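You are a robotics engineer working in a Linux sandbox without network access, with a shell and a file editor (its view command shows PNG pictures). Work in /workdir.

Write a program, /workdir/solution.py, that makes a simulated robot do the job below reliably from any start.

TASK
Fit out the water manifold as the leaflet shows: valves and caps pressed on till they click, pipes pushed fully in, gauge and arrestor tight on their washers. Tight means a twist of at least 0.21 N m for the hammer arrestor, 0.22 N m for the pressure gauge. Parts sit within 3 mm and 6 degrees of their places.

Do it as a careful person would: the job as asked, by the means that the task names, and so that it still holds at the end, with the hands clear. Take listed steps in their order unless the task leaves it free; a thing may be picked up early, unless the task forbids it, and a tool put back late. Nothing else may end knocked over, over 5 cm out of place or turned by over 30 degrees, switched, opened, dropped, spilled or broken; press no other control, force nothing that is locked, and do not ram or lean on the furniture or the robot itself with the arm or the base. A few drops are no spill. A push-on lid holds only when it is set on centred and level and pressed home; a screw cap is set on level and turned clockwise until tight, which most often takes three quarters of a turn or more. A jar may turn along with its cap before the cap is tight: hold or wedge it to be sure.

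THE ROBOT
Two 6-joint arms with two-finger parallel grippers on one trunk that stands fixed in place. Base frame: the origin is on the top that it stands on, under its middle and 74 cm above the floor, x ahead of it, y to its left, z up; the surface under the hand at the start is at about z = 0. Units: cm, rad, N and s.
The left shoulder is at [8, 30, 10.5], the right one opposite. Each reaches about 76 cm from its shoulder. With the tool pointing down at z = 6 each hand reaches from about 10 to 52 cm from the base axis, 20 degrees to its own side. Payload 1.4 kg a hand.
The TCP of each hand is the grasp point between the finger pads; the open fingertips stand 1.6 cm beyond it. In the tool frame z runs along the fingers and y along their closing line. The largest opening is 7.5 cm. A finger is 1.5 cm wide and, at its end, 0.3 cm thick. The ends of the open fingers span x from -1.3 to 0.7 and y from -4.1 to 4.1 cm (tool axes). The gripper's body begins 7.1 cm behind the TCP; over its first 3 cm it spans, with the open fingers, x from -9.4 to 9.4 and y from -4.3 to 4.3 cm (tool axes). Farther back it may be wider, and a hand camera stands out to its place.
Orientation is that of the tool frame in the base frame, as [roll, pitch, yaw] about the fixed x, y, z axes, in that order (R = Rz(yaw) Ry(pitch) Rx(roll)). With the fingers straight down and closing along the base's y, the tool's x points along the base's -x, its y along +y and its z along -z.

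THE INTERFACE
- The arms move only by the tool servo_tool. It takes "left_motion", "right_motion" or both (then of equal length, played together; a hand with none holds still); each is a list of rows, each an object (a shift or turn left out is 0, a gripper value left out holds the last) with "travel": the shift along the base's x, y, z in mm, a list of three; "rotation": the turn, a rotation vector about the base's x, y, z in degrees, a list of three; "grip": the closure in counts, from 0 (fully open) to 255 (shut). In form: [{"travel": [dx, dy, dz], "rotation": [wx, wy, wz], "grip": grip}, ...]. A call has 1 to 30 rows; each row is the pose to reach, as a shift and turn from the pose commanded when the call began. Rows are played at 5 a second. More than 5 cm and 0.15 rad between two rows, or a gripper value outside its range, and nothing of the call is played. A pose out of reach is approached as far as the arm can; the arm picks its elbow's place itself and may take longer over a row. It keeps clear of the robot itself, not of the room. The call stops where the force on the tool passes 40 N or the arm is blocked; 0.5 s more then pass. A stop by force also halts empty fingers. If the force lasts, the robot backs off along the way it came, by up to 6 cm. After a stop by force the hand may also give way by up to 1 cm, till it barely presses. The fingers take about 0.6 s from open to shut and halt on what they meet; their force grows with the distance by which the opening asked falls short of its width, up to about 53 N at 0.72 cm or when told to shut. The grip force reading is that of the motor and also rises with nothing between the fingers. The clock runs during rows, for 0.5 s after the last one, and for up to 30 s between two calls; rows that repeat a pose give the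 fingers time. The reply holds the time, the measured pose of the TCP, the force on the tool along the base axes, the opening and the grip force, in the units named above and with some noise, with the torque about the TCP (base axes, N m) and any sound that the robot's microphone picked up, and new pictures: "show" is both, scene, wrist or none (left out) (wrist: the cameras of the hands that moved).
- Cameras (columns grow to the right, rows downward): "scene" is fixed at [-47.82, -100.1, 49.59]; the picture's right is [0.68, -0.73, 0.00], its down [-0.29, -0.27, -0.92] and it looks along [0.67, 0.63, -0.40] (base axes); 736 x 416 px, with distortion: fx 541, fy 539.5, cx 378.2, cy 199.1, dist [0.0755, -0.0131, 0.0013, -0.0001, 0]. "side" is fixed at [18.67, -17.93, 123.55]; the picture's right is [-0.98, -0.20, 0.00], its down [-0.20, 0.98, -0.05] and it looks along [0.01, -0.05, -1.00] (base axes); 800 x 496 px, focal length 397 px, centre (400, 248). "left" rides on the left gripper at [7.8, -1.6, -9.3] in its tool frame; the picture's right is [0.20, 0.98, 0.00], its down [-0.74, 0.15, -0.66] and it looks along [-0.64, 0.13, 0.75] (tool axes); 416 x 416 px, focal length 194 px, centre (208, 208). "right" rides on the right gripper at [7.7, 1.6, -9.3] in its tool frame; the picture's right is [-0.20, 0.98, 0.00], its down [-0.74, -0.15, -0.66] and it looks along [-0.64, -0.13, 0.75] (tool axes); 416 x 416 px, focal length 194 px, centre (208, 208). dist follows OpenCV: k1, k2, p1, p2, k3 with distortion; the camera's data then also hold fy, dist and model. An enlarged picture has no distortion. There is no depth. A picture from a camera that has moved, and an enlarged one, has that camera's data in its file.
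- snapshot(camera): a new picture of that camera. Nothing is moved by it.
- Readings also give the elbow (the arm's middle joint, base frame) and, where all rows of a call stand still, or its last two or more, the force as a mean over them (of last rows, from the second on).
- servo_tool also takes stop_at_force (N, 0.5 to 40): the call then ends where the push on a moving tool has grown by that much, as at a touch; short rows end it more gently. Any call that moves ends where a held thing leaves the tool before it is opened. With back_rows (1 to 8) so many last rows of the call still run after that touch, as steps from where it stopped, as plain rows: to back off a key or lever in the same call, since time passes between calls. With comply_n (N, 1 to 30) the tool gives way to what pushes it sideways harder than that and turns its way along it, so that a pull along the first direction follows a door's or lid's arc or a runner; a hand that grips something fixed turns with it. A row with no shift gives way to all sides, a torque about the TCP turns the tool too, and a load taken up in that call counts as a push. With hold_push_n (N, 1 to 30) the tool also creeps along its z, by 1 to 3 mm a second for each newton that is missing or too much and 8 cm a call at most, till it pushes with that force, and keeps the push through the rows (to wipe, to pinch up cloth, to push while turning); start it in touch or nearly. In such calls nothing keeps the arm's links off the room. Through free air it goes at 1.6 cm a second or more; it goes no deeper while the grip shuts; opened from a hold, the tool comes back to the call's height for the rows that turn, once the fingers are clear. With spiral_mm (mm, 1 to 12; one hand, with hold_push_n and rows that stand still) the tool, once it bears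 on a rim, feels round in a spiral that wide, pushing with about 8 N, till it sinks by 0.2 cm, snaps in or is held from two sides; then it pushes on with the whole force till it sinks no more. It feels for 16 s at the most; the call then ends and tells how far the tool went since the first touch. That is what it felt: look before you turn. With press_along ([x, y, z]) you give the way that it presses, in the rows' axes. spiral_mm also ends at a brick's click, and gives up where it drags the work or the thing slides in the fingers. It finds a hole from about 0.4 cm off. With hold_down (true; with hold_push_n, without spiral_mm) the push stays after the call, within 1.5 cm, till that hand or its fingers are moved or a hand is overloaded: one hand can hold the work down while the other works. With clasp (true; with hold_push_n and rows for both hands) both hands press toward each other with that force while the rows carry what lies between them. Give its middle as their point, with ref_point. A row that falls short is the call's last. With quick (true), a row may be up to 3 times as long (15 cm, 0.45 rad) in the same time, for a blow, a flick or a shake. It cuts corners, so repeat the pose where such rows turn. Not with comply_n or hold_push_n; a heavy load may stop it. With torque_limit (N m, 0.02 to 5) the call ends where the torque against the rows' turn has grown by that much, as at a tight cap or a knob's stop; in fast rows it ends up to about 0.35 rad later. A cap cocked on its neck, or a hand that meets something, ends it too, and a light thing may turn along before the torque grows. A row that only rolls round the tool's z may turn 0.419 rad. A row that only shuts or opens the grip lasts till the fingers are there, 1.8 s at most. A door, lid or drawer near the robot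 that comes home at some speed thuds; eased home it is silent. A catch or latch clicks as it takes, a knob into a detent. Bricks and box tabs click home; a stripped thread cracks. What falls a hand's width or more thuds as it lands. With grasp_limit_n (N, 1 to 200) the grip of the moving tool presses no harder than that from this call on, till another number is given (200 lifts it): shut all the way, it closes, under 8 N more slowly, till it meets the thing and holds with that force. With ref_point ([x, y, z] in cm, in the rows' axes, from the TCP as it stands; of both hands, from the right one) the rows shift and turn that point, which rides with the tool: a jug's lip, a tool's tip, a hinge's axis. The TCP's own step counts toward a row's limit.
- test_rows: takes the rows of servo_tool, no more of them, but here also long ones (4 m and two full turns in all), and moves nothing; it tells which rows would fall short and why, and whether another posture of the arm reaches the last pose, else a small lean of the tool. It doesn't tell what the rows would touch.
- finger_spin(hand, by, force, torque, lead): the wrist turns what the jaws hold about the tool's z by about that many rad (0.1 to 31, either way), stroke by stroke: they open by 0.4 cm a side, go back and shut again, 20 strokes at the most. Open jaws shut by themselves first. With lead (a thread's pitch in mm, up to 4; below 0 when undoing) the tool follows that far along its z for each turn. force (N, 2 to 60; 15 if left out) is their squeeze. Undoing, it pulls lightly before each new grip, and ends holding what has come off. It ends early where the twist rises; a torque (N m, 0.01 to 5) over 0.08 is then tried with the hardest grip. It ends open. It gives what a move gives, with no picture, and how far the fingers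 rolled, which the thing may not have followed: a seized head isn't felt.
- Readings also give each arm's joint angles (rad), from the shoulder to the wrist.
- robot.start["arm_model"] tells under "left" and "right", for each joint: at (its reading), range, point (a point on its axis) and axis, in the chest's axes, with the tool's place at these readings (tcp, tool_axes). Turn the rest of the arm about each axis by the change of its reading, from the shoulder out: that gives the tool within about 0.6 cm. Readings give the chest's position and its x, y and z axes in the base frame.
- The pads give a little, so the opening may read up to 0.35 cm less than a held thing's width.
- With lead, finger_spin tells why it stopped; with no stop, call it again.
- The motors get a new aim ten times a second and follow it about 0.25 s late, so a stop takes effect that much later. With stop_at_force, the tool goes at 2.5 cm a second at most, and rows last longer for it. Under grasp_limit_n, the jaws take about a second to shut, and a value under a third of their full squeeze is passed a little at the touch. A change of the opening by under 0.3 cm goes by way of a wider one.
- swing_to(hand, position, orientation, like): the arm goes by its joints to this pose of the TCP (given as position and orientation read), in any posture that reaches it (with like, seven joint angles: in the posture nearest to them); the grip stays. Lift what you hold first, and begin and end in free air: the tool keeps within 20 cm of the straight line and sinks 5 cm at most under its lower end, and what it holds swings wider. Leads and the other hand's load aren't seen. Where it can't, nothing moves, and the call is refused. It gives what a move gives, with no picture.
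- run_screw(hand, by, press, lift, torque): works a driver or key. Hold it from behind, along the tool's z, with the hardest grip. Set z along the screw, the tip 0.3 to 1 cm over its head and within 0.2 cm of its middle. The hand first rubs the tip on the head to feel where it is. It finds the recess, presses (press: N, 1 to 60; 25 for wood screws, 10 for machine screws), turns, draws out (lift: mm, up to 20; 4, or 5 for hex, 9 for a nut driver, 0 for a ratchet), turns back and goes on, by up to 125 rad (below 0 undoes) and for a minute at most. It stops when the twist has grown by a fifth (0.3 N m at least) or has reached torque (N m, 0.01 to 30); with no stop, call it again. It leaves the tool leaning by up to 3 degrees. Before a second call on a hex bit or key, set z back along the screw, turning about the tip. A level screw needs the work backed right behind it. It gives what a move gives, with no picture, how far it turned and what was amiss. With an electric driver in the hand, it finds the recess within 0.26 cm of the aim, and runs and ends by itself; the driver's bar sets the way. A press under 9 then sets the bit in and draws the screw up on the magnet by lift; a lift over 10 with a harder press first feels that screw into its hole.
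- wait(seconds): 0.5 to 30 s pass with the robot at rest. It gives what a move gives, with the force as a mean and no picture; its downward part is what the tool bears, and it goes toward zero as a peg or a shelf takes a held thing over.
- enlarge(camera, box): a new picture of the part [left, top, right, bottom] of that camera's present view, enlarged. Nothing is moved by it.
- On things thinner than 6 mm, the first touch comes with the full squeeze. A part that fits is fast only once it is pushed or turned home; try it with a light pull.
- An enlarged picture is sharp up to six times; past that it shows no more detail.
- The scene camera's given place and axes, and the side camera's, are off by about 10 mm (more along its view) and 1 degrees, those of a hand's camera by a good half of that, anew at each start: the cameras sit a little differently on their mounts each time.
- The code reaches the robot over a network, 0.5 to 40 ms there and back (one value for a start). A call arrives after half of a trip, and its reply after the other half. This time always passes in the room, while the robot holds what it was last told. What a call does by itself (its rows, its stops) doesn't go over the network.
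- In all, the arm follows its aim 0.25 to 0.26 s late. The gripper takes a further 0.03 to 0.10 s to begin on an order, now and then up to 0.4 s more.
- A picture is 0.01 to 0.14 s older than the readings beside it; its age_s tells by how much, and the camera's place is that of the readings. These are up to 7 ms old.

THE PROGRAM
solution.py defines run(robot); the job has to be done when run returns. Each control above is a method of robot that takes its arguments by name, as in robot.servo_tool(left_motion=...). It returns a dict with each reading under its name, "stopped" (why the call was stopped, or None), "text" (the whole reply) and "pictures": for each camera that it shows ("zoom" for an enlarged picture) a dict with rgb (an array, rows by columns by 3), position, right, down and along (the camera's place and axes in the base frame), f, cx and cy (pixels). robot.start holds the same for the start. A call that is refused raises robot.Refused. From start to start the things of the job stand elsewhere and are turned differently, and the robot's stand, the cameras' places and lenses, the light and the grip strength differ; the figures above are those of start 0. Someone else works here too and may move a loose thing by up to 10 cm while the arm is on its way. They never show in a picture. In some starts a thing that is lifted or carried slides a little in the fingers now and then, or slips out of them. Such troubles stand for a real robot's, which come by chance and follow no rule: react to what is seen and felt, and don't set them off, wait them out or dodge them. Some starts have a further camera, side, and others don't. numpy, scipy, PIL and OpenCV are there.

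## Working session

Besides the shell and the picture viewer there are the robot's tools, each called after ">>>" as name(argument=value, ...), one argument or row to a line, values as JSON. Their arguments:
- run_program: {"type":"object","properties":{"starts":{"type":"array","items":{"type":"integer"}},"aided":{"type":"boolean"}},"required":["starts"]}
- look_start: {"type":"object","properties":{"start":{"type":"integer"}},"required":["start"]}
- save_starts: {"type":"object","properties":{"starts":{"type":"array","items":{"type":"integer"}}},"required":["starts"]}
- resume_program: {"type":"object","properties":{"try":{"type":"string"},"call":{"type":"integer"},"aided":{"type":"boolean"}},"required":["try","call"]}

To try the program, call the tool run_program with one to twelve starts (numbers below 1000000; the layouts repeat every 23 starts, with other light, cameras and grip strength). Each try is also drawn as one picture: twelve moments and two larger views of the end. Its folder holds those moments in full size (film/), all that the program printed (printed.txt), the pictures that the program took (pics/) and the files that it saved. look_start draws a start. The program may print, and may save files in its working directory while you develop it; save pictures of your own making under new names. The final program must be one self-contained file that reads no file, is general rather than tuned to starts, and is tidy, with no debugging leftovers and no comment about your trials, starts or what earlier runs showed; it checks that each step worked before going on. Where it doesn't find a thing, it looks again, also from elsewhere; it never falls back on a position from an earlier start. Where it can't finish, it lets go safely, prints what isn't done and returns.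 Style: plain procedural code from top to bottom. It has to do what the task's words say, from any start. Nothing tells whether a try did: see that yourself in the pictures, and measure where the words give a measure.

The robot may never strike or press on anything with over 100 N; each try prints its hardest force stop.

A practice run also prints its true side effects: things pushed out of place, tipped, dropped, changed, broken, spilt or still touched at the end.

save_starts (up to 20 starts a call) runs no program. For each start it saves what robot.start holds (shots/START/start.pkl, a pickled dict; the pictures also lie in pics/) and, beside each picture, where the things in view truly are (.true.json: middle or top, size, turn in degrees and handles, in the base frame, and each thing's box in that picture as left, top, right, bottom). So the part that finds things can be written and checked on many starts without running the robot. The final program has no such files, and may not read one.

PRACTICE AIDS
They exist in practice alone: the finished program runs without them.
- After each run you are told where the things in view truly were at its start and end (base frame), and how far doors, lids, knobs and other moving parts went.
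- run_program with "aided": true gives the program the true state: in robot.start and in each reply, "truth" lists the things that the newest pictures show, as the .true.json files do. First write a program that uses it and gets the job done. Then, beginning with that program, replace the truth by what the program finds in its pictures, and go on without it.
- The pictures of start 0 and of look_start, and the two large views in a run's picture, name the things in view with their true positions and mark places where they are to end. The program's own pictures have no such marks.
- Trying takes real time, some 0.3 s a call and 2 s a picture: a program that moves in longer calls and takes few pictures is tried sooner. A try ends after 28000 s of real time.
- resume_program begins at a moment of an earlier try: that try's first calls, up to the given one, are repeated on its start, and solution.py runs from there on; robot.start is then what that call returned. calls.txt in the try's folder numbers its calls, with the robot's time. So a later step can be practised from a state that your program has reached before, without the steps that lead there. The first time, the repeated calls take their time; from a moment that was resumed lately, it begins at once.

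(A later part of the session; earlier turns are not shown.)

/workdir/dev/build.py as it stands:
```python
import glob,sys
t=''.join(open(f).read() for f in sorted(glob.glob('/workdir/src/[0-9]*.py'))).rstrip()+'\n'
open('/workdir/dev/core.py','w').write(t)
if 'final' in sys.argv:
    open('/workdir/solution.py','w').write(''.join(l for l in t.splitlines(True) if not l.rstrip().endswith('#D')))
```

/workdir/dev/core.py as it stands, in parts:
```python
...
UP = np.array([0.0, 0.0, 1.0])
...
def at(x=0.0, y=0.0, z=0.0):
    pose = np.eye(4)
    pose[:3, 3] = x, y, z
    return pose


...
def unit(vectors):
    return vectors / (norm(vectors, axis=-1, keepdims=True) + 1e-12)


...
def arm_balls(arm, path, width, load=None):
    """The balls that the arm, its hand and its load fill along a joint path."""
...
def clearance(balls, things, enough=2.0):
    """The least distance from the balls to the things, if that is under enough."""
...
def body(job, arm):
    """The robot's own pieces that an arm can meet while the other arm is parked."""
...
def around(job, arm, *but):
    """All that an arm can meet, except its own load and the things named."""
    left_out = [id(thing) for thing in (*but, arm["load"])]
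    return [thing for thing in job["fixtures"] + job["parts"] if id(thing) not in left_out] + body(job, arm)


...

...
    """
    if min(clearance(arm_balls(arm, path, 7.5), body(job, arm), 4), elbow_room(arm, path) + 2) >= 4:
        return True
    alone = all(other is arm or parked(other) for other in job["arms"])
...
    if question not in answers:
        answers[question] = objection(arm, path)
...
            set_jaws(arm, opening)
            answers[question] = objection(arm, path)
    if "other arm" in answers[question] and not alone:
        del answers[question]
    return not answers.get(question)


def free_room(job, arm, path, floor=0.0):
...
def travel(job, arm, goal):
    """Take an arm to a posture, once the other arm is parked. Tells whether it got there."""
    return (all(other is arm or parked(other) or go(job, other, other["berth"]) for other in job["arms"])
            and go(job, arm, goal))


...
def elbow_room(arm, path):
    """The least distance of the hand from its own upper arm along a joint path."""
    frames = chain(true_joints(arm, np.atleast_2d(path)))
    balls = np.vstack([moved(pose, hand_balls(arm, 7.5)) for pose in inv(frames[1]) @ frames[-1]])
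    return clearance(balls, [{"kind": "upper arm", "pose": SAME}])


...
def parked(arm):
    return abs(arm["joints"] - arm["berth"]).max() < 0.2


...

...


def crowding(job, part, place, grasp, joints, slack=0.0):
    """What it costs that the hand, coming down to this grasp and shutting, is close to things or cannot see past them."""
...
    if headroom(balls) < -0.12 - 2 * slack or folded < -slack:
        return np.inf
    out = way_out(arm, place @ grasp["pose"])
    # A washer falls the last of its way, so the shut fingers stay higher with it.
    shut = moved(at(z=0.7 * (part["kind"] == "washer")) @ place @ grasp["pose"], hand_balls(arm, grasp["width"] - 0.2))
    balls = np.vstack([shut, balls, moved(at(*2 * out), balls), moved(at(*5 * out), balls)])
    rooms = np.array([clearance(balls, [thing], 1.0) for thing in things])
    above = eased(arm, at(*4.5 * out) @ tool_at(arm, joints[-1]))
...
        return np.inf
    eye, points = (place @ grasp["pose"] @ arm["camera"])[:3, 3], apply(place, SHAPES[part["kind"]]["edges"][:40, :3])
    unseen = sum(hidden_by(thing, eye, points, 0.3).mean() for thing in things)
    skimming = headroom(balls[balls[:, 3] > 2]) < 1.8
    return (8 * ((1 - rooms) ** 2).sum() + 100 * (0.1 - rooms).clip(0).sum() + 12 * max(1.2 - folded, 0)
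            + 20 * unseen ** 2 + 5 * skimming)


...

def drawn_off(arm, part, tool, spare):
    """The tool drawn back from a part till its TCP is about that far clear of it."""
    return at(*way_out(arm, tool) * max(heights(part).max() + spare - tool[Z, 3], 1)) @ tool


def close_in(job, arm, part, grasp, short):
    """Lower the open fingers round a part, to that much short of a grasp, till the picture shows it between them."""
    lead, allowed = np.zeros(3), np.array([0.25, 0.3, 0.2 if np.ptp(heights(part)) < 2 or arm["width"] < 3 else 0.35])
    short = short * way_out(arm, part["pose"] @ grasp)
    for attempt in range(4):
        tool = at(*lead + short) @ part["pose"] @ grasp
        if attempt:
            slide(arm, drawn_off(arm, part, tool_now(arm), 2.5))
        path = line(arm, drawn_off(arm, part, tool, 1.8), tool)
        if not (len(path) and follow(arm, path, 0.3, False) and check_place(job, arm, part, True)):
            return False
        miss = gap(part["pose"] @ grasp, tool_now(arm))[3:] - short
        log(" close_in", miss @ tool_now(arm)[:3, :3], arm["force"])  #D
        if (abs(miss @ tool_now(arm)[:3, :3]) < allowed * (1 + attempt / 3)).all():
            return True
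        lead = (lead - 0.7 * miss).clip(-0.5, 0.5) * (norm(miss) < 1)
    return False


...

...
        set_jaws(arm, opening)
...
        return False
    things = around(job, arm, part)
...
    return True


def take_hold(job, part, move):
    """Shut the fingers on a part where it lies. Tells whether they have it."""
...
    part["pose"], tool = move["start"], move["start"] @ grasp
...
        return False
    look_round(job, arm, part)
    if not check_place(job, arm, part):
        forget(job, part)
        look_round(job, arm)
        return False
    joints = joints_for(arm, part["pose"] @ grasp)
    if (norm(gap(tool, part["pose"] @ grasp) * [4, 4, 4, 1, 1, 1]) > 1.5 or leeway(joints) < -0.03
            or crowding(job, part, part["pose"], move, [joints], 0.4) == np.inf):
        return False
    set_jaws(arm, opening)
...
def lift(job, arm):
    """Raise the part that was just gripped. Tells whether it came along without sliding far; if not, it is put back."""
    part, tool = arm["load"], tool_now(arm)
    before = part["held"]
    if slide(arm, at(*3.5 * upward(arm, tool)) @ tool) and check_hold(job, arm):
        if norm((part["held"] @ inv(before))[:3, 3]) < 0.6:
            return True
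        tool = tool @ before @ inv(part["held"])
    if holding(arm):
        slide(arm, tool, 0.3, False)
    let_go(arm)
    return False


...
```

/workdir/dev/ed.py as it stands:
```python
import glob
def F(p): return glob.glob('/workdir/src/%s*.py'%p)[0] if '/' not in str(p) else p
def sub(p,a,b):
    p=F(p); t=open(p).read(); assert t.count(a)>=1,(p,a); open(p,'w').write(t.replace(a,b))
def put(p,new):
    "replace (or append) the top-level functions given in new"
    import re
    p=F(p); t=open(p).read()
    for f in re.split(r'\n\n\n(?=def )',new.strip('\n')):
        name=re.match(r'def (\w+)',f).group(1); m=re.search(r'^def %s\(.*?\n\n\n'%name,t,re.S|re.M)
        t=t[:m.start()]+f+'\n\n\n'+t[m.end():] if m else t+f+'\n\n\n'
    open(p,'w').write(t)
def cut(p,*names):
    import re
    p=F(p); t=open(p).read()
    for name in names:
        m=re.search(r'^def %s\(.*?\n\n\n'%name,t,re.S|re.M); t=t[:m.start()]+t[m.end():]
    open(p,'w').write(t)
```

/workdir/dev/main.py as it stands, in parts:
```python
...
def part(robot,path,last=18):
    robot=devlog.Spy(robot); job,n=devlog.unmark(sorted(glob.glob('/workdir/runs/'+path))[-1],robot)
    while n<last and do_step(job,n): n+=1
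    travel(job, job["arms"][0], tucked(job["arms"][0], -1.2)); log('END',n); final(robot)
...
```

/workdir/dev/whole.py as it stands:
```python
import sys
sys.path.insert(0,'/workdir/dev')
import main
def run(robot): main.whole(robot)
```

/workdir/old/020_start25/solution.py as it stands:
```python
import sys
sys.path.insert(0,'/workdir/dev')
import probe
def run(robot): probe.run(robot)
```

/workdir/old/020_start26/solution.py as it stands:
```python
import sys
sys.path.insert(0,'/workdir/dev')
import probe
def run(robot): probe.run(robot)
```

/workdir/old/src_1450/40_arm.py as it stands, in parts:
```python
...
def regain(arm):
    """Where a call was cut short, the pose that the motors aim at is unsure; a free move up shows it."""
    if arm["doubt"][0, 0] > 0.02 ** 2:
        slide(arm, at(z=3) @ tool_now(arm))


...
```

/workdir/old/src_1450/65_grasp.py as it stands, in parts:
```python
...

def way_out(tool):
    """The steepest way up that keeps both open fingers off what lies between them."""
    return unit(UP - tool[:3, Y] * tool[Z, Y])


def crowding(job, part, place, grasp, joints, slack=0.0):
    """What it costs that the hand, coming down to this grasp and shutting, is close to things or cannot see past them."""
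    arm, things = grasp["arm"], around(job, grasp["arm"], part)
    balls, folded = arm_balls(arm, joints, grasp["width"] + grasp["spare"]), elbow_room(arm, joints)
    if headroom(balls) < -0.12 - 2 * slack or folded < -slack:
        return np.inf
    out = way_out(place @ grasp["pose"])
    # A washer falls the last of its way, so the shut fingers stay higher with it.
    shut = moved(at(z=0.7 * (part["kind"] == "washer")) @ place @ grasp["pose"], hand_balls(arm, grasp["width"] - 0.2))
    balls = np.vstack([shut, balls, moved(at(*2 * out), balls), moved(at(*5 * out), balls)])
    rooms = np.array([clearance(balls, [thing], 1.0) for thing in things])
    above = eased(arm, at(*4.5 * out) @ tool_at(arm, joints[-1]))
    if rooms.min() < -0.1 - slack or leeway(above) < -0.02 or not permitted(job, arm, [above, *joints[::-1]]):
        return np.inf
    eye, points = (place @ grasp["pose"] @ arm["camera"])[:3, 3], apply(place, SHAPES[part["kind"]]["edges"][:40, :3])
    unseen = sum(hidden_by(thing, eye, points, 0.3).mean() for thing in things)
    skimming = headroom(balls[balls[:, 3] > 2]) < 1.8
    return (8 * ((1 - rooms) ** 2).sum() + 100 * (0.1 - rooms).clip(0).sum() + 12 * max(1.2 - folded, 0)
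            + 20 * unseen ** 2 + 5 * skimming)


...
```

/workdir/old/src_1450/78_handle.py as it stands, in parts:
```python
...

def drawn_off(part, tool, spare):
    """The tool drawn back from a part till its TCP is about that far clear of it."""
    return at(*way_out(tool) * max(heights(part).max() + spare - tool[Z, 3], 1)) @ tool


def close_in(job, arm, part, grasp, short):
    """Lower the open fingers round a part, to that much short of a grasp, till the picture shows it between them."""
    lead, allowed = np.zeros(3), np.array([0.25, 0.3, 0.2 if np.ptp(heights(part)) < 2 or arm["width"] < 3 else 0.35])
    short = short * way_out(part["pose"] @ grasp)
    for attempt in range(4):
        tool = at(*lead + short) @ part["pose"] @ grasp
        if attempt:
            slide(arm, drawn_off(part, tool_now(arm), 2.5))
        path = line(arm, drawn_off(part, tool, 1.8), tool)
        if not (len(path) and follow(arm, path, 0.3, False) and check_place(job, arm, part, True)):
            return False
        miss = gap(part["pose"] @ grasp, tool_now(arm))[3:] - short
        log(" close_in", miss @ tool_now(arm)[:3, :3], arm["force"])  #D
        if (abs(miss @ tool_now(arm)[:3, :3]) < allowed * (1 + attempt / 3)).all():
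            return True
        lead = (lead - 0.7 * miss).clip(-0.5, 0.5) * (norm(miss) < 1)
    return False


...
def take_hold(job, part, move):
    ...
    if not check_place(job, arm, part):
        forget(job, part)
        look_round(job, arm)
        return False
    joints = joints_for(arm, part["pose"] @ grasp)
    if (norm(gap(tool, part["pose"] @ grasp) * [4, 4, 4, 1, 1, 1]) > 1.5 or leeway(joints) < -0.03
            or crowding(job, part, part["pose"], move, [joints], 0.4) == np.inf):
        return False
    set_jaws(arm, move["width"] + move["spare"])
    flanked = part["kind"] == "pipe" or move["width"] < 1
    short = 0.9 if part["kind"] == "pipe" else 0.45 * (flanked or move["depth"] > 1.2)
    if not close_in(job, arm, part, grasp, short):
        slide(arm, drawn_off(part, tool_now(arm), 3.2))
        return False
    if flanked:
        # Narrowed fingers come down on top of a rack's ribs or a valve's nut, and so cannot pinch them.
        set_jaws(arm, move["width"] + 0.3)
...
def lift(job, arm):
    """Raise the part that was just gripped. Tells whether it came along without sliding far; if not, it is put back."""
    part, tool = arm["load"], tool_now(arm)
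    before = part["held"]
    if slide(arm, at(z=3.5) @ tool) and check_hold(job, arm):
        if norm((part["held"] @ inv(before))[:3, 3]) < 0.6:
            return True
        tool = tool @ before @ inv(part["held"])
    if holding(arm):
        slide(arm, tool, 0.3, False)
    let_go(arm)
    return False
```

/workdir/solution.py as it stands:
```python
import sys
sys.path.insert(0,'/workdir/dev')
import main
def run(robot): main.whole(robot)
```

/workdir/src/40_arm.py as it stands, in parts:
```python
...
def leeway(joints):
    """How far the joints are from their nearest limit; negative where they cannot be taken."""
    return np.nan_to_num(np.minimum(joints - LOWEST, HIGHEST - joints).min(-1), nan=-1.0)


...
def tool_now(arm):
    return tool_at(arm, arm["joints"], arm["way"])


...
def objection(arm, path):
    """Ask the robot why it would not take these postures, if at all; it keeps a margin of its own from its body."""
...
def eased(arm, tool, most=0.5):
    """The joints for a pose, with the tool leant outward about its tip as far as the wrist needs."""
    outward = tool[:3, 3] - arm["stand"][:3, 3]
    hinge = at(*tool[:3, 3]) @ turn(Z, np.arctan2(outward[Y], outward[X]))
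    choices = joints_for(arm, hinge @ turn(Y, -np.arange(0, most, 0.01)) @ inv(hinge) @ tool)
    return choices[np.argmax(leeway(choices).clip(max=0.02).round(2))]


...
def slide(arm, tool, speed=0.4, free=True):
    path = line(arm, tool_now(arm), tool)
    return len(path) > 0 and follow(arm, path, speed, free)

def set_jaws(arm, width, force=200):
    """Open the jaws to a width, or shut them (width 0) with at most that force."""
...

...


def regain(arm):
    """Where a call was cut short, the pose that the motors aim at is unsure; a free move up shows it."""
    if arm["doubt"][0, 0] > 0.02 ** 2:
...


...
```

```bash
cd /workdir; for s in 60; do W=300 dev/lg $s | grep ' P ' | cut -d' ' -f4- ; echo; done
```

```text
P 0 -0.5:5.5 0.3:5.5 1.0:<5.5 1.5:5.5 2.0:5.5 3.0:5.5 4.0:5.5 6.0:5.5 8.0:<99.0
P -0.4 -0.5:5.5 0.3:5.5 1.0:<5.5 1.5:5.5 2.0:5.5 3.0:5.5 4.0:5.5 6.0:5.5 8.0:<99.0
P -0.8 -0.5:5.5 0.3:5.5 1.0:<5.5 1.5:5.5 2.0:5.5 3.0:5.5 4.0:5.5 6.0:5.5 8.0:<99.0
P -1.0 -0.5:6.0 0.3:6.5 1.0:7.0 1.5:7.5 2.0:8.0 3.0:8.5 4.0:8.5 6.0:8.0 8.0:<99.0
P -1.15 -0.5:7.0 0.3:7.5 1.0:8.0 1.5:8.5 2.0:9.0 3.0:10.0 4.0:10.0 6.0:9.0 8.0:<99.0
P -1.3 -0.5:7.5 0.3:8.0 1.0:9.0 1.5:9.5 2.0:10.0 3.0:11.0 4.0:11.0 6.0:9.0 8.0:<99.0
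P 1.15 -0.5:6.5 0.3:7.5 1.0:8.0 1.5:8.5 2.0:9.0 3.0:9.5 4.0:10.0 6.0:9.0 8.0:<99.0
P 1.57 -0.5:7.5 0.3:8.5 1.0:9.0 1.5:9.5 2.0:10.5 3.0:11.0 4.0:11.0 6.0:9.0 8.0:<99.0
P 
P x 6 -0.5:w15.0 0.3:w15.0 1.0:w15.0 1.5:w15.0 2.0:w15.0 3.0:15.0 4.0:15.0 6.0:15.0 8.0:15.0
P x 8 -0.5:w15.0 0.3:w15.0 1.0:w15.0 1.5:w15.0 2.0:15.0 3.0:15.0 4.0:15.0 6.0:15.0 8.0:15.0
P x 9 -0.5:w15.0 0.3:w15.0 1.0:w15.0 1.5:w15.0 2.0:15.0 3.0:15.0 4.0:15.0 6.0:15.0 8.0:15.0
P x 10 -0.5:15.0 0.3:15.0 1.0:15.0 1.5:15.0 2.0:15.0 3.0:15.0 4.0:15.0 6.0:15.0 8.0:24.0
P x 11 -0.5:15.0 0.3:15.0 1.0:15.0 1.5:15.0 2.0:15.0 3.0:15.0 4.0:22.0 6.0:24.0 8.0:24.5
P x 12 -0.5:15.0 0.3:15.0 1.0:15.0 1.5:15.0 2.0:15.0 3.0:24.0 4.0:25.0 6.0:> 8.0:25.0
P x 13 -0.5:24.0 0.3:24.5 1.0:24.5 1.5:24.5 2.0:25.0 3.0:> 4.0:> 6.0:> 8.0:>
P every row is in reach
```

```bash
cd /workdir && cp dev/whole.py solution.py; cp -r src old/src_1450
grep -n "way_out\|drawn_off" src/*.py | cut -c1-150; python - <<'E'
import sys; sys.path.insert(0,'dev')
from ed import *
put(60,'''
def permitted(job, arm, path, opening=7.5):
    """Whether the robot would take these postures with its other arm parked; it is asked where they near its body.

    It answers for the jaws as they stand, so empty jaws are narrowed to the opening given where that may help.
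    """
    if min(clearance(arm_balls(arm, path, 7.5), body(job, arm), 4), elbow_room(arm, path) + 2) >= 4:
        return True
    alone = all(other is arm or parked(other) for other in job["arms"])
    question, answers = (round(min(opening, arm["width"])), *np.round(np.ravel(path) / 0.02)), arm["objections"]
    if question not in answers:
        answers[question] = objection(arm, path)
        if "body" in answers[question] and arm["width"] > opening + 0.4 and not arm["load"]:
            set_jaws(arm, opening)
            answers[question] = objection(arm, path)
    if "other arm" in answers[question] and not alone:
        del answers[question]
    return not answers.get(question)
''')
sub(40,'''def regain(arm):''','''def upward(arm, tool):
    """The step that raises the tool by one centimetre. Close beside the arm's foot it slants away from that."""
    away = (tool - arm["pedestal"])[:3, 3] * [1, 1, 0]
    return UP + unit(away) * np.clip((13.5 - norm(away)) / 2, 0, 1)


def regain(arm):''')
sub(40,"slide(arm, at(z=3) @ tool_now(arm))","slide(arm, at(*3 * upward(arm, tool_now(arm))) @ tool_now(arm))")
put(65,'''
def way_out(arm, tool):
    """The way up that keeps both open fingers off what lies between them."""
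    way = upward(arm, tool)
    return unit(way - tool[:3, Y] * (tool[:3, Y] @ way))
''')
sub(65,'way_out(place @ grasp["pose"])','way_out(arm, place @ grasp["pose"])')
sub(65,'''    arm, things = grasp["arm"], around(job, grasp["arm"], part)
    balls, folded = arm_balls(arm, joints, grasp["width"] + grasp["spare"]), elbow_room(arm, joints)''','''    arm, things, opening = grasp["arm"], around(job, grasp["arm"], part), grasp["width"] + grasp["spare"]
    balls, folded = arm_balls(arm, joints, opening), elbow_room(arm, joints)''')
sub(65,'''    if rooms.min() < -0.1 - slack or leeway(above) < -0.02 or not permitted(job, arm, [above, *joints[::-1]]):''','''    if rooms.min() < -0.1 - slack or leeway(above) < -0.02 or not permitted(job, arm, [above, *joints[::-1]], opening):''')
sub(78,'def drawn_off(part, tool','def drawn_off(arm, part, tool')
sub(78,'way_out(tool)','way_out(arm, tool)')
sub(78,'way_out(part["pose"] @ grasp)','way_out(arm, part["pose"] @ grasp)')
sub(78,' drawn_off(part, ',' drawn_off(arm, part, ')
sub(78,'slide(arm, at(z=3.5) @ tool)','slide(arm, at(*3.5 * upward(arm, tool)) @ tool)')
sub(78,'''def take_hold(job, part, move):
    """Shut the fingers on a part where it lies. Tells whether they have it."""
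    arm, grasp = move["arm"], move["pose"]
    part["pose"], tool = move["start"], move["start"] @ grasp
    if not travel(job, arm, eased(arm, drawn_off(arm, part, tool, 3.2))):
        return False
    set_jaws(arm, 7.5)
''','''def hover(job, arm, part, tool, opening):
    """Bring the hand over a part, and open it as wide as there is room, to see between the fingers."""
    if arm["width"] > opening + 0.4:
        set_jaws(arm, opening)
    if not travel(job, arm, eased(arm, drawn_off(arm, part, tool, 3.2))):
        return False
    things = around(job, arm, part)
    roomy = [width for width in (4.5, 6, 7.5) if clearance(arm_balls(arm, arm["joints"], width), things) > 0.5]
    set_jaws(arm, max([opening, *roomy]))
    return True


def take_hold(job, part, move):
    """Shut the fingers on a part where it lies. Tells whether they have it."""
    arm, grasp, opening = move["arm"], move["pose"], move["width"] + move["spare"]
    part["pose"], tool = move["start"], move["start"] @ grasp
    if not hover(job, arm, part, tool, opening):
        return False
''')
sub(78,'set_jaws(arm, move["width"] + move["spare"])','set_jaws(arm, opening)')
E
python dev/build.py; W=210 dev/lg 78 559 930 'guess|calibrate|  fix|follow|travel|plan '
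```

```text
src/65_grasp.py:75:def way_out(tool):
src/65_grasp.py:86:    out = way_out(place @ grasp["pose"])
src/78_handle.py:74:def drawn_off(part, tool, spare):
src/78_handle.py:76:    return at(*way_out(tool) * max(heights(part).max() + spare - tool[Z, 3], 1)) @ tool
src/78_handle.py:82:    short = short * way_out(part["pose"] @ grasp)
src/78_handle.py:86:            slide(arm, drawn_off(part, tool_now(arm), 2.5))
src/78_handle.py:87:        path = line(arm, drawn_off(part, tool, 1.8), tool)
src/78_handle.py:116:    slide(arm, drawn_off(part, tool_now(arm), 3.2))
src/78_handle.py:163:    if not travel(job, arm, eased(arm, drawn_off(part, tool, 3.2))):
src/78_handle.py:179:        slide(arm, drawn_off(part, tool_now(arm), 3.2))
 559 392.9 IN PLACE washer 146 0.561 0.561 0.661 [-0.06 0.03 -0. -0. -0.01 -0.08]
 559 392.9 STEP 1 washer -21.5
 567 402.6 gone cap [-19.46 -19.01 0.1] 149 -0.318
 570 402.6 found washer [-9.25 -41.42 0.09] 152
 571 402.6 STEP 1 washer -21.5
 577 410.2 found washer [-8.94 -40.2 1.3] 156
 578 410.2 found cap [-19.53 -19.27 0.09] 157
 719 489.9 STEP 1 washer -21.5
 728 489.9 MOVE washer right 3.2 41.062 True [-8.94 -40.24 1.54] [0. 0.19 0.98] [-0.4 1.03 0.88 0.45 0.05 0.15]
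 744 514.8 check_place washer 216 0.43 [-0.2 0.79 0.15 0.2 0.09 0.08] [-8.74 -40.1 1.38]
 747 519.5 check_place washer 217 0.47 [-0.71 -0.2 -0.03 0.03 -0.04 0.02] [-8.7 -40.14 1.4]
 747 519.5 close_in [0.43 0.12 0.15] [-8.2 2.4 -0.1]
 750 525.1 check_place washer 218 0.367 [2.49 0.24 0.02 -0.3 -0.05 0.02] [-9. -40.2 1.42]
 750 525.1 close_in [-0.55 0.18 -0.44] [4.6 -2. 0.]
 753 530.3 check_place washer 219 0.384 [-0.8 -0.5 -0.1 0.1 -0.08 0.] [-8.91 -40.28 1.42]
 753 530.3 close_in [0.3 -0.12 0.26] [-1.4 1. 0.9]
 754 532.0 touch [-0.14 0.42 -1.09] [2.1 -0.2 2.2]
 755 533.3 shut 3.92
 759 540.1 check_place washer 220 0.375 [-1.09 0.96 0.2 -0.12 -0.14 0.05] [-8.88 -40.41 1.48]
 759 540.1 STEP 1 washer -21.5
 759 540.1 MOVE washer right 3.2 45.675 True [-8.87 -40.46 1.73] [-0.18 0.04 0.98] [-0.46 1.06 0.83 0.47 -0.22 -0.04]
 765 554.2 check_place washer 222 0.43 [0.04 -0.67 -0.13 -0.13 0.13 -0.09] [-9. -40.28 1.4]
 768 559.9 check_place washer 223 0.636 [-0.18 -0.38 -0.07 0.04 0.04 -0.02] [-8.96 -40.24 1.38]
 768 559.9 close_in [-1.04 0.06 -0.57] [2.1 -1.4 0.1]
 771 565.3 check_place washer 224 0.581 [-0.93 -0.52 -0.1 0.1 0.06 0.07] [-8.86 -40.18 1.44]
 771 565.3 close_in [-0.35 0.06 -0.23] [4. -1.4 0.4]
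 774 570.3 check_place washer 225 0.566 [-0.55 -0.21 -0.04 0.05 0.03 0.01] [-8.81 -40.15 1.45]
 774 570.3 close_in [-0.46 0.09 -0.29] [3.4 -2.4 0.3]
 777 574.9 check_place washer 226 0.443 [-0.81 -0.3 -0.06 0. -0.05 0.03] [-8.81 -40.2 1.48]
 777 574.9 close_in [0.41 -0.02 0.19] [0.3 -0.3 2.2]
 778 576.5 touch [-0.13 0.29 -1.01] [1.2 -0.8 2.9]
 779 578.3 >> servo_tool heard: thud, thud
 779 578.3 shut 3.49
 781 580.8 check_hold washer 227 0.104 0.471 SLID [1.14 -7.12 -1.94 0.01 0.02 0.71] [-0.8 0.02 1.89] 3.34
 787 595.7 check_place washer 228 NO
 923 687.9 STEP 1 washer -21.5
```

```bash
cd /workdir && W=210 dev/lg 65 234 470 'guess|calibrate|  fix|follow|travel|plan '; echo; W=210 dev/lg 62 229 278 'guess|calibrate|  fix|follow|travel'
```

```text
 234 170.5 STEP 0 washer 21.5
 248 170.5 MOVE washer right 3.2 20.387 True [-8.83 -33.72 1.5] [0.01 0. 1.] [-0.38 0.92 0.96 0.7 -0.06 -0.01]
 262 217.2 check_place washer 116 0.422 [-0.57 0.98 -0. -0. 0.31 0.16] [-8.83 -33.41 1.42]
 265 221.8 check_place washer 117 0.445 [-0.41 -0.2 0.01 0. -0.01 0.09] [-8.83 -33.41 1.5]
 265 221.8 close_in [-0.01 0.16 0.05] [6.2 -2. 2.2]
 266 223.4 touch [-0.3 0.48 -1.13] [5.4 -1.8 1.]
 267 224.7 shut 4.45
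 271 230.2 check_place washer 118 0.396 [0. 0.08 -0. -0.21 -0.11 0.06] [-8.8 -33.41 1.51]
 271 230.2 STEP 0 washer 21.5
 285 230.2 MOVE washer right 3.2 21.991 True [-8.79 -33.41 1.76] [0.01 -0.01 1.] [-0.31 0.93 0.92 0.76 0.29 0.48]
 291 266.5 check_place washer 120 0.39 [-0.33 -0.05 0. -0.23 -0.07 -0.08] [-9.03 -33.48 1.43]
 294 271.6 check_place washer 121 0.382 [-0.03 0.14 -0. -0.28 -0.12 0.11] [-9.31 -33.6 1.53]
 294 271.6 close_in [0.29 -0.04 0.18] [3.7 -0.9 -0.9]
 297 275.5 check_place washer 122 0.435 [0.45 -0.11 -0. 0. 0.08 -0.11] [-9.31 -33.52 1.42]
 297 275.5 close_in [-0.25 -0.08 -0.1] [-4. 2. 0.5]
 298 277.2 touch [-0.27 0.42 -1.08] [-0.1 -0.1 -0.2]
 299 278.5 shut 3.58
 303 284.2 check_place washer 123 0.356 [-0.54 0.71 -0.01 -0.03 -0.17 0.15] [-9.28 -33.62 1.51]
 303 284.2 STEP 0 washer 21.5
 303 284.2 MOVE washer right 3.2 24.042 True [-9.28 -33.62 1.76] [0.02 -0.01 1.] [-0.46 0.93 0.93 0.75 -0.42 -0.53]
 311 320.4 check_place washer 127 0.425 [0.67 -0.4 0. 0.15 0.17 0.1] [-9.13 -33.45 1.61]
 314 325.0 check_place washer 128 0.486 [-0.39 -1.16 0.01 0.17 0.1 -0.06] [-8.96 -33.35 1.55]
 314 325.0 close_in [-0.13 0. -0.16] [0.2 0.3 1.1]
 315 326.6 touch [-0.23 0.22 -0.64] [2.7 -2.1 3.7]
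 316 327.9 shut 3.1
 318 331.4 check_hold washer 129 0.273 0.389 SLID [-0.89 10.87 0.75 0.22 0. 0.72] [-0.3 -0. 2.03] 3.1
 324 344.5 check_place washer 130 NO
 328 350.6 gone cap [-18.98 -27.95 0.12] 131 -0.296
 337 350.6 found washer [-8.96 -31.63 0.9] 140
 337 350.6 STEP 0 washer 21.5
 359 350.6 MOVE washer right 3.2 18.609 True [-8.95 -31.49 1.1] [0.25 -0.53 0.81] [-0.31 0.84 1.13 0.64 0.3 0.68]
 367 398.6 check_place washer 144 0.639 [0.17 0.52 -0.38 -0.11 -0. 0.02] [-9.07 -31.63 0.91]
 370 403.2 check_place washer 145 0.86 [-0.56 0.08 -0.04 0.25 0.1 0.01] [-8.82 -31.53 0.92]
 370 403.2 close_in [-0.19 -0.16 -0.14] [1.1 -0.8 2.2]
 371 405.1 shut 3.05
 373 407.6 check_hold washer 146 0.295 0.437 SLID [4.92 -4.42 0.08 -0.14 -0.06 -0.18] [0.03 -0.06 1.21] 3.05
 377 415.2 check_hold washer 147 0.423 0.599 SLID [2.29 0.33 0.24 0.02 -0.01 -0.02] [0.05 -0.06 1.19] 3.05
 378 415.2 SIGHT washer [-0.11 -0.08 4.35] [-1.37 2.07 -0.11] drift [0.05 0. -0.04] [1.4 0.3 1.8]
 381 419.4 check_hold washer 149 0.575 0.575 [-0.01 0.05 0.01 0. 0. 0.] [0.05 -0.06 1.19] 3.05
 382 419.4 SIGHT washer [0.01 0.07 1.55] [0.03 -0.4 -0.48] drift [0.03 -0.14 -0.08] [1.7 1.3 5.9]
 385 423.6 check_hold washer 151 0.651 0.663 [0. -0.08 -0.01 0. 0. 0.] [0.05 -0.06 1.2] 3.04
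 386 423.6 SIGHT washer [0.02 -0.08 0.94] [-0.1 -0.06 -0.45] drift [0.04 -0.15 -0.06] [-1. 0.2 2.1]
 387 425.2 push 0.5 [-0.05 -0.07 0.48] [-0.15 -0.09 -0.22] [-3. -2.1 1.3]
 388 426.7 push 0.5 [-0.05 -0.05 0.46] [-0.15 -0.09 -0.22] [-0.4 -1. 5.3]
 389 428.2 push 1.0 [-0.02 -0.07 0.46] [-0.15 -0.09 -0.33] [-0.5 -0.8 6.6]
 391 429.5 check_hold washer 153 0.606 0.609 [0. -0.02 -0. 0. 0. 0.] [0.06 -0.06 1.2] 3.04
 392 429.5 SIGHT washer [0.03 -0.08 0.49] [-0.16 -0.1 -0.33] drift [-0. -0.11 -0.04] [0.6 0.1 -0.8]
 396 433.9 IN PLACE washer 155 0.509 0.509 0.539 [0.01 0.06 -0. -0.02 -0.04 -0.01]
 396 433.9 STEP 1 washer -21.5
 400 433.9 MOVE washer right 3.2 31.696 True [-8.82 -39.82 1.69] [-0. 0. 1.] [-0.38 1.04 0.81 0.55 0.12 0.18]
 407 448.9 check_place washer 158 0.421 [-0.81 0.06 0. -0.25 0.14 0.07] [-9.07 -39.68 1.51]
 410 456.1 check_place washer 159 0.538 [-0.71 -0.01 0. 0.1 -0.01 0.04] [-8.97 -39.69 1.55]
 410 456.1 close_in [-0.17 -0.24 -0.12] [6.5 -2.5 0.5]
 411 457.7 touch [-0.22 0.1 -0.39] [0.2 0.2 2.2]
 412 459.0 shut 3.0
 414 462.3 check_hold washer 160 0.166 0.839 SLID [-1.4 8.01 1.38 0.51 0.04 0.49] [0.28 0.04 1.93] 3.0
 418 468.8 check_hold washer 161 0.0 0.53 SLID [0.37 -3.31 -0.3 0.06 -0.01 -0.69] [0.34 0.03 1.24] 3.0
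 419 468.8 SIGHT washer [-0.51 -0.11 4.81] [-2.49 -2.17 0.02] drift [0.01 0.01 -0.05] [-0.4 -0.1 1.1]
 422 473.2 check_hold washer 163 0.433 0.441 [0. -0.18 0. -0.01 -0. -0.] [0.33 0.03 1.23] 3.0
 423 473.2 SIGHT washer [0.19 0.04 1.36] [-0.53 -0.44 0.04] drift [-0.05 -0.02 -0.06] [0.9 1.4 3.4]
 424 474.9 push 0.5 [0.22 0.03 1.35] [-0.77 -0.59 0.] [-1.1 0.8 3.2]
 425 476.4 push 1.0 [0.22 0.12 1.33] [-0.77 -0.58 0.12] [-3.4 0.7 2.3]
 427 477.7 check_hold washer 165 0.553 0.555 [-0. -0.09 0.01 0. 0. 0.] [0.33 0.03 1.24] 3.0
 428 477.7 SIGHT washer [0.32 0.04 1.37] [-0.92 -0.72 0.23] drift [0.09 0.06 -0.03] [-2.7 -0.7 -0.2]
 429 479.3 push 0.6 [0.11 0.02 1.3] [-0.83 -0.65 0.23] [-4.8 0.9 3.2]
 430 480.8 push 1.2 [-0.15 0.07 1.29] [-0.52 -0.41 0.17] [-4.9 0. 2.6]
 432 482.1 check_hold washer 167 0.546 0.394 [-0. -0.06 0.01 -0. 0. 0.] [0.33 0.03 1.24] 3.0
 433 482.1 SIGHT washer [0.36 0.04 1.37] [-0.64 -0.52 0.18] drift [0.14 0.09 -0.04] [-2.5 -0.2 -0.3]
 434 483.7 push 0.7 [0.11 0. 1.3] [-0.64 -0.52 0.17] [-3.2 0.2 3.]
 435 485.2 push 1.4 [-0.24 0.02 1.29] [-0.41 -0.34 0.23] [-5.2 0.5 4.6]
 437 486.5 check_hold washer 169 0.499 0.507 [-0. -0.03 0. -0. 0. -0.] [0.33 0.03 1.24] 3.0
 438 486.5 SIGHT washer [0.55 0.02 1.36] [-0.53 -0.44 0.23] drift [0.11 0.04 -0.05] [-4.4 0.2 -0.4]
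 442 490.9 IN PLACE washer 171 0.186 0.186 -0.551 [0.01 0.01 0. 0. 0. -0.41]
 448 494.6 check_place washer 173 NO
 450 494.6 found washer [-2.12 -66.64 1.81] 175
 451 494.6 found washer [18.55 -74.65 0.62] 176
 453 494.6 found washer [10.02 -75.18 0.63] 178
 455 494.6 found washer [6.71 -76.62 0.49] 180
 456 494.6 check_place washer 181 NO
 456 494.6 STEP 1 washer -21.5
 466 505.5 found washer [9.4 -34.55 -0.14] 186
 466 505.5 STEP 1 washer -21.5

 229 292.1 IN PLACE washer 96 0.542 0.542 0.645 [-0.09 0.01 -0. -0.02 -0.01 -0.09]
 229 292.1 STEP 1 washer -21.5
 229 292.1 plan washer 271 67 [24.9] right 3.2 [2.11 13.63] [-0.47 0.98 0.9 0.49 -0.29 -0.38 -0.14 0.4 1.72 0.2 -0.07 -0.12]
 229 292.1 plan washer 1709 67 [24.9 inf inf inf] right 3.2 [2.11 13.63] [-0.47 0.98 0.9 0.49 -0.29 -0.38 -0.14 0.4 1.72 0.2 -0.07 -0.12]
 229 292.1 plan washer 271 67 [24.9] right 3.2 [2.11 13.63] [-0.47 0.98 0.9 0.49 -0.29 -0.38 -0.14 0.4 1.72 0.2 -0.07 -0.12]
 229 292.1 plan washer 1709 67 [24.9 inf inf inf] right 3.2 [2.11 13.63] [-0.47 0.98 0.9 0.49 -0.29 -0.38 -0.14 0.4 1.72 0.2 -0.07 -0.12]
 229 292.1 plan washer 271 67 [24.9] right 3.2 [2.11 13.63] [-0.47 0.98 0.9 0.49 -0.29 -0.38 -0.14 0.4 1.72 0.2 -0.07 -0.12]
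 229 292.1 plan washer 1709 67 [24.9 inf inf inf] right 3.2 [2.11 13.63] [-0.47 0.98 0.9 0.49 -0.29 -0.38 -0.14 0.4 1.72 0.2 -0.07 -0.12]
 229 292.1 plan washer 271 81 [24.16] right 3.2 [3.27 13.02] [-0.42 1.03 0.77 0.6 -0.07 -0.15 -0.13 0.46 1.59 0.36 -0.06 -0.12]
 229 292.1 plan washer 1709 81 [24.16 inf inf inf] right 3.2 [3.27 13.02] [-0.42 1.03 0.77 0.6 -0.07 -0.15 -0.13 0.46 1.59 0.36 -0.06 -0.12]
 229 292.1 plan washer 271 67 [24.9] right 3.2 [2.11 13.63] [-0.47 0.98 0.9 0.49 -0.29 -0.38 -0.14 0.4 1.72 0.2 -0.07 -0.12]
 229 292.1 plan washer 1709 67 [24.9 inf inf inf] right 3.2 [2.11 13.63] [-0.47 0.98 0.9 0.49 -0.29 -0.38 -0.14 0.4 1.72 0.2 -0.07 -0.12]
 229 292.1 plan cap 421 135 [8.64] right 2.52 [1.79 6.54] [0.27 0.98 0.82 1.25 0.21 -1.85 0.14 0.7 1.11 1.27 0.22 -1.72]
 229 292.1 plan cap 319 50 [20.1] right 2.52 [6.8 7.43] [0.06 1.03 0.8 0.57 0.07 0.03 -0.03 0.28 1.81 0.31 0.01 -0.04]
 232 292.1 plan cap 5672 175 [16.78 16.77 22.77 28.75] right 2.52 [2.87 0.99 0.06 6.54] [0.06 1.02 0.78 0.59 0.07 0.03 -0.34 -0.22 2.5 0.22 -0.34 -0.51]
 233 292.1 plan cap 5672 160 [inf 16.77 22.77 28.78] right 2.52 [2.87 0.99 0.06 6.54] [0.06 1.02 0.78 0.59 0.07 0.03 -0.34 -0.22 2.5 0.22 -0.34 -0.51]
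 233 292.1 plan valve 7562 8 [inf 9.58 15.47 21.47] right 2.8 [0.48 0.4 0.22 2.18] [-0.33 0.73 1.12 0.94 0.21 0.46 0.82 0.57 1.35 1.17 0.39 1.58]
 234 292.1 plan valve 7522 17 [inf 27.76 33.56 39.56] right 2.4 [10.18 8.76 0.34 2.18] [-0.12 1.07 0.82 0.34 0.44 1.43 1.33 0.17 2.31 -0.26 0.38 1.37]
 234 292.1 plan valve 7522 17 [inf 28.09 33.89 39.89] right 2.4 [10.18 8.76 0.34 2.51] [-0.12 1.07 0.82 0.34 0.44 1.43 1.33 0.17 2.31 -0.26 0.38 1.37]
 234 292.1 MOVE washer right 3.2 24.904 True [-8.58 -39.8 1.78] [-0. -0. 1.] [-0.47 0.98 0.9 0.49 -0.29 -0.38]
 239 319.4 check_place washer 98 0.397 [-0.26 -0.18 0. -0.46 0.15 -0.02] [-9.05 -39.65 1.51]
 242 324.7 check_place washer 99 0.44 [0.2 0.14 -0. 0.02 -0.08 0.1] [-9.03 -39.73 1.61]
 242 324.7 close_in [-0.07 -0.08 -0.31] [6.5 -2.8 2.1]
 245 328.7 check_place washer 100 0.42 [-0.85 -0.74 0.01 0.31 0.15 -0.1] [-8.72 -39.58 1.51]
 245 328.7 close_in [0.45 -0.21 0.15] [3.2 -2.1 2.8]
 248 334.1 check_place washer 101 0.47 [0.29 0.02 0. 0.05 -0.02 0.11] [-8.67 -39.6 1.62]
 248 334.1 close_in [-0.04 0.04 -0.03] [5.5 -2.4 -0.1]
 249 335.8 touch [-0.27 0.28 -0.74] [-0.9 0.7 2.7]
 250 337.2 shut 3.0
 252 340.1 check_hold washer 102 0.224 0.432 SLID [1.04 0.86 -1. -0.38 0.03 -0.36] [-1.03 0.03 0.99] 3.0
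 254 346.3 check_hold washer 103 0.241 0.674 SLID [3.25 4.24 -3.05 0.27 0.06 0.19] [-0.76 0.09 1.18] 3.0
 255 346.3 SIGHT washer [-0.17 -0.02 3.95] [0.16 6.33 0.14] drift [0.01 -0. -0.03] [-0.4 -1.1 2.]
 258 350.8 check_hold washer 105 0.107 0.391 SLID [-0.75 2.88 1.36 0.55 -0. -0.39] [-0.2 0.08 0.79] 3.0
 259 350.8 SIGHT washer [-0.55 0.07 1.26] [2.35 0.62 -0.15] drift [-0.19 -0.17 -0.06] [-0.3 -0.2 5.9]
 260 352.8 push 0.5 [-0.08 0.09 1.2] [0.22 -0.75 -0.02] [-1. -0.5 6.2]
 261 354.3 push 1.0 [-0.09 0.08 1.19] [0.23 -0.85 0.07] [-1.8 0.3 6.9]
 263 355.6 check_hold washer 107 0.319 0.428 [0. 0.13 0.01 -0. 0. -0.] [-0.2 0.08 0.79] 3.0
 264 355.6 SIGHT washer [-0.56 0.04 1.26] [0.28 -0.9 0.28] drift [-0.13 -0.14 0.] [0.4 -0.1 1.]
 265 357.7 push 0.6 [-0.1 0.08 1.12] [0.26 -0.69 0.17] [-1.5 -0.3 6.1]
 266 359.2 push 1.2 [-0.4 0.12 1.07] [0.28 -0.71 0.21] [-6.3 1.2 6.9]
 268 360.6 check_hold washer 109 0.32 0.483 [0.01 0.14 0.01 0. 0. 0.] [-0.2 0.08 0.79] 3.0
 269 360.6 SIGHT washer [-0.56 0.04 1.26] [0.34 -0.74 0.25] drift [-0.09 -0.1 0.01] [-0.4 -0.2 0.8]
 270 362.5 push 0.7 [-0.08 0.08 1.11] [0.27 -0.66 0.23] [-2.7 -0.3 6.8]
 271 364.0 push 1.4 [-0.62 0.08 1.05] [0.36 -0.59 0.28] [-9.7 1.5 5.7]
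 273 365.4 check_hold washer 111 0.326 0.492 [0.01 0.09 0.01 0. 0. 0.] [-0.2 0.08 0.79] 3.0
 274 365.4 SIGHT washer [-0.56 0.03 1.25] [0.4 -0.68 0.25] drift [-0.06 -0.13 0.] [0.7 -1. 1.2]
 278 370.1 IN PLACE washer 113 0.564 0.564 0.721 [-0.13 -0.03 -0. 0.01 0.01 -0.05]
 278 370.1 STEP 2 arrestor 21.5
 278 370.1 plan arrestor 1294 2 [2.53] right 2.77 [0. 2.52] [0.04 0.09 2.06 0.96 0.03 0.02 0.87 0.34 1.49 1.27 0.03 0.06]
 278 370.1 plan pipe 1269 6 [0.51] right 1.6 [0.07 0.35] [1.16 0.53 1.54 0.85 0.02 -0.07 0.25 0.03 1.87 1.06 -0.06 -0.55]
 278 370.1 plan pipe 1150 132 [9.64] right 1.6 [2.43 4.12] [1.01 0.86 1.04 1.37 0.01 0.09 -0.35 0.36 1.55 1.35 -0.23 1.98]
 278 370.1 plan handle 430 2 [1.26] right 1.6 [0.15 0.42] [0.86 0.77 1.15 0.91 0.06 0.1 0.07 0.55 1.08 1.29 0.23 0.81]
 278 370.1 plan gauge 422 7 [8.83] right 5.16 [0.59 5.5] [0.46 0.34 1.81 0.51 -0.25 -0.55 -0.1 0.63 1.12 0.83 0.11 0.12]
```

```bash
cd /workdir && python dev/show.py 65 116 117 128 129 159 160 161 163 && cp v/a.png v/b.png && python dev/show.py 78 156 216 219 226 && python -c "
import cv2,numpy as np
cv2.imwrite('v/a.png',np.vstack([cv2.imread('v/b.png'),cv2.imread('v/a.png')]))"; grep -n -i "washer\|BOSS" src/20_models.py | cut -c1-200
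```

```text
45:BOSS_Y, BOSS_TOP, BOSS_SEAT = 21.5, 7.18, 5.45
56:                   rod("brass", 1.68, 4.23, BOSS_SEAT, (0, 0.16), at(y=end * BOSS_Y), sides=6),
57:                   rod("brass", 0.98, 5, BOSS_TOP, (0, 0.1), at(y=end * BOSS_Y))]
81:    "washer": shape([rod("green", 1.6, 0.07, 0.43, sides=60), rod("air", 1.055, 0.069, 0.431, sides=48)]),
```

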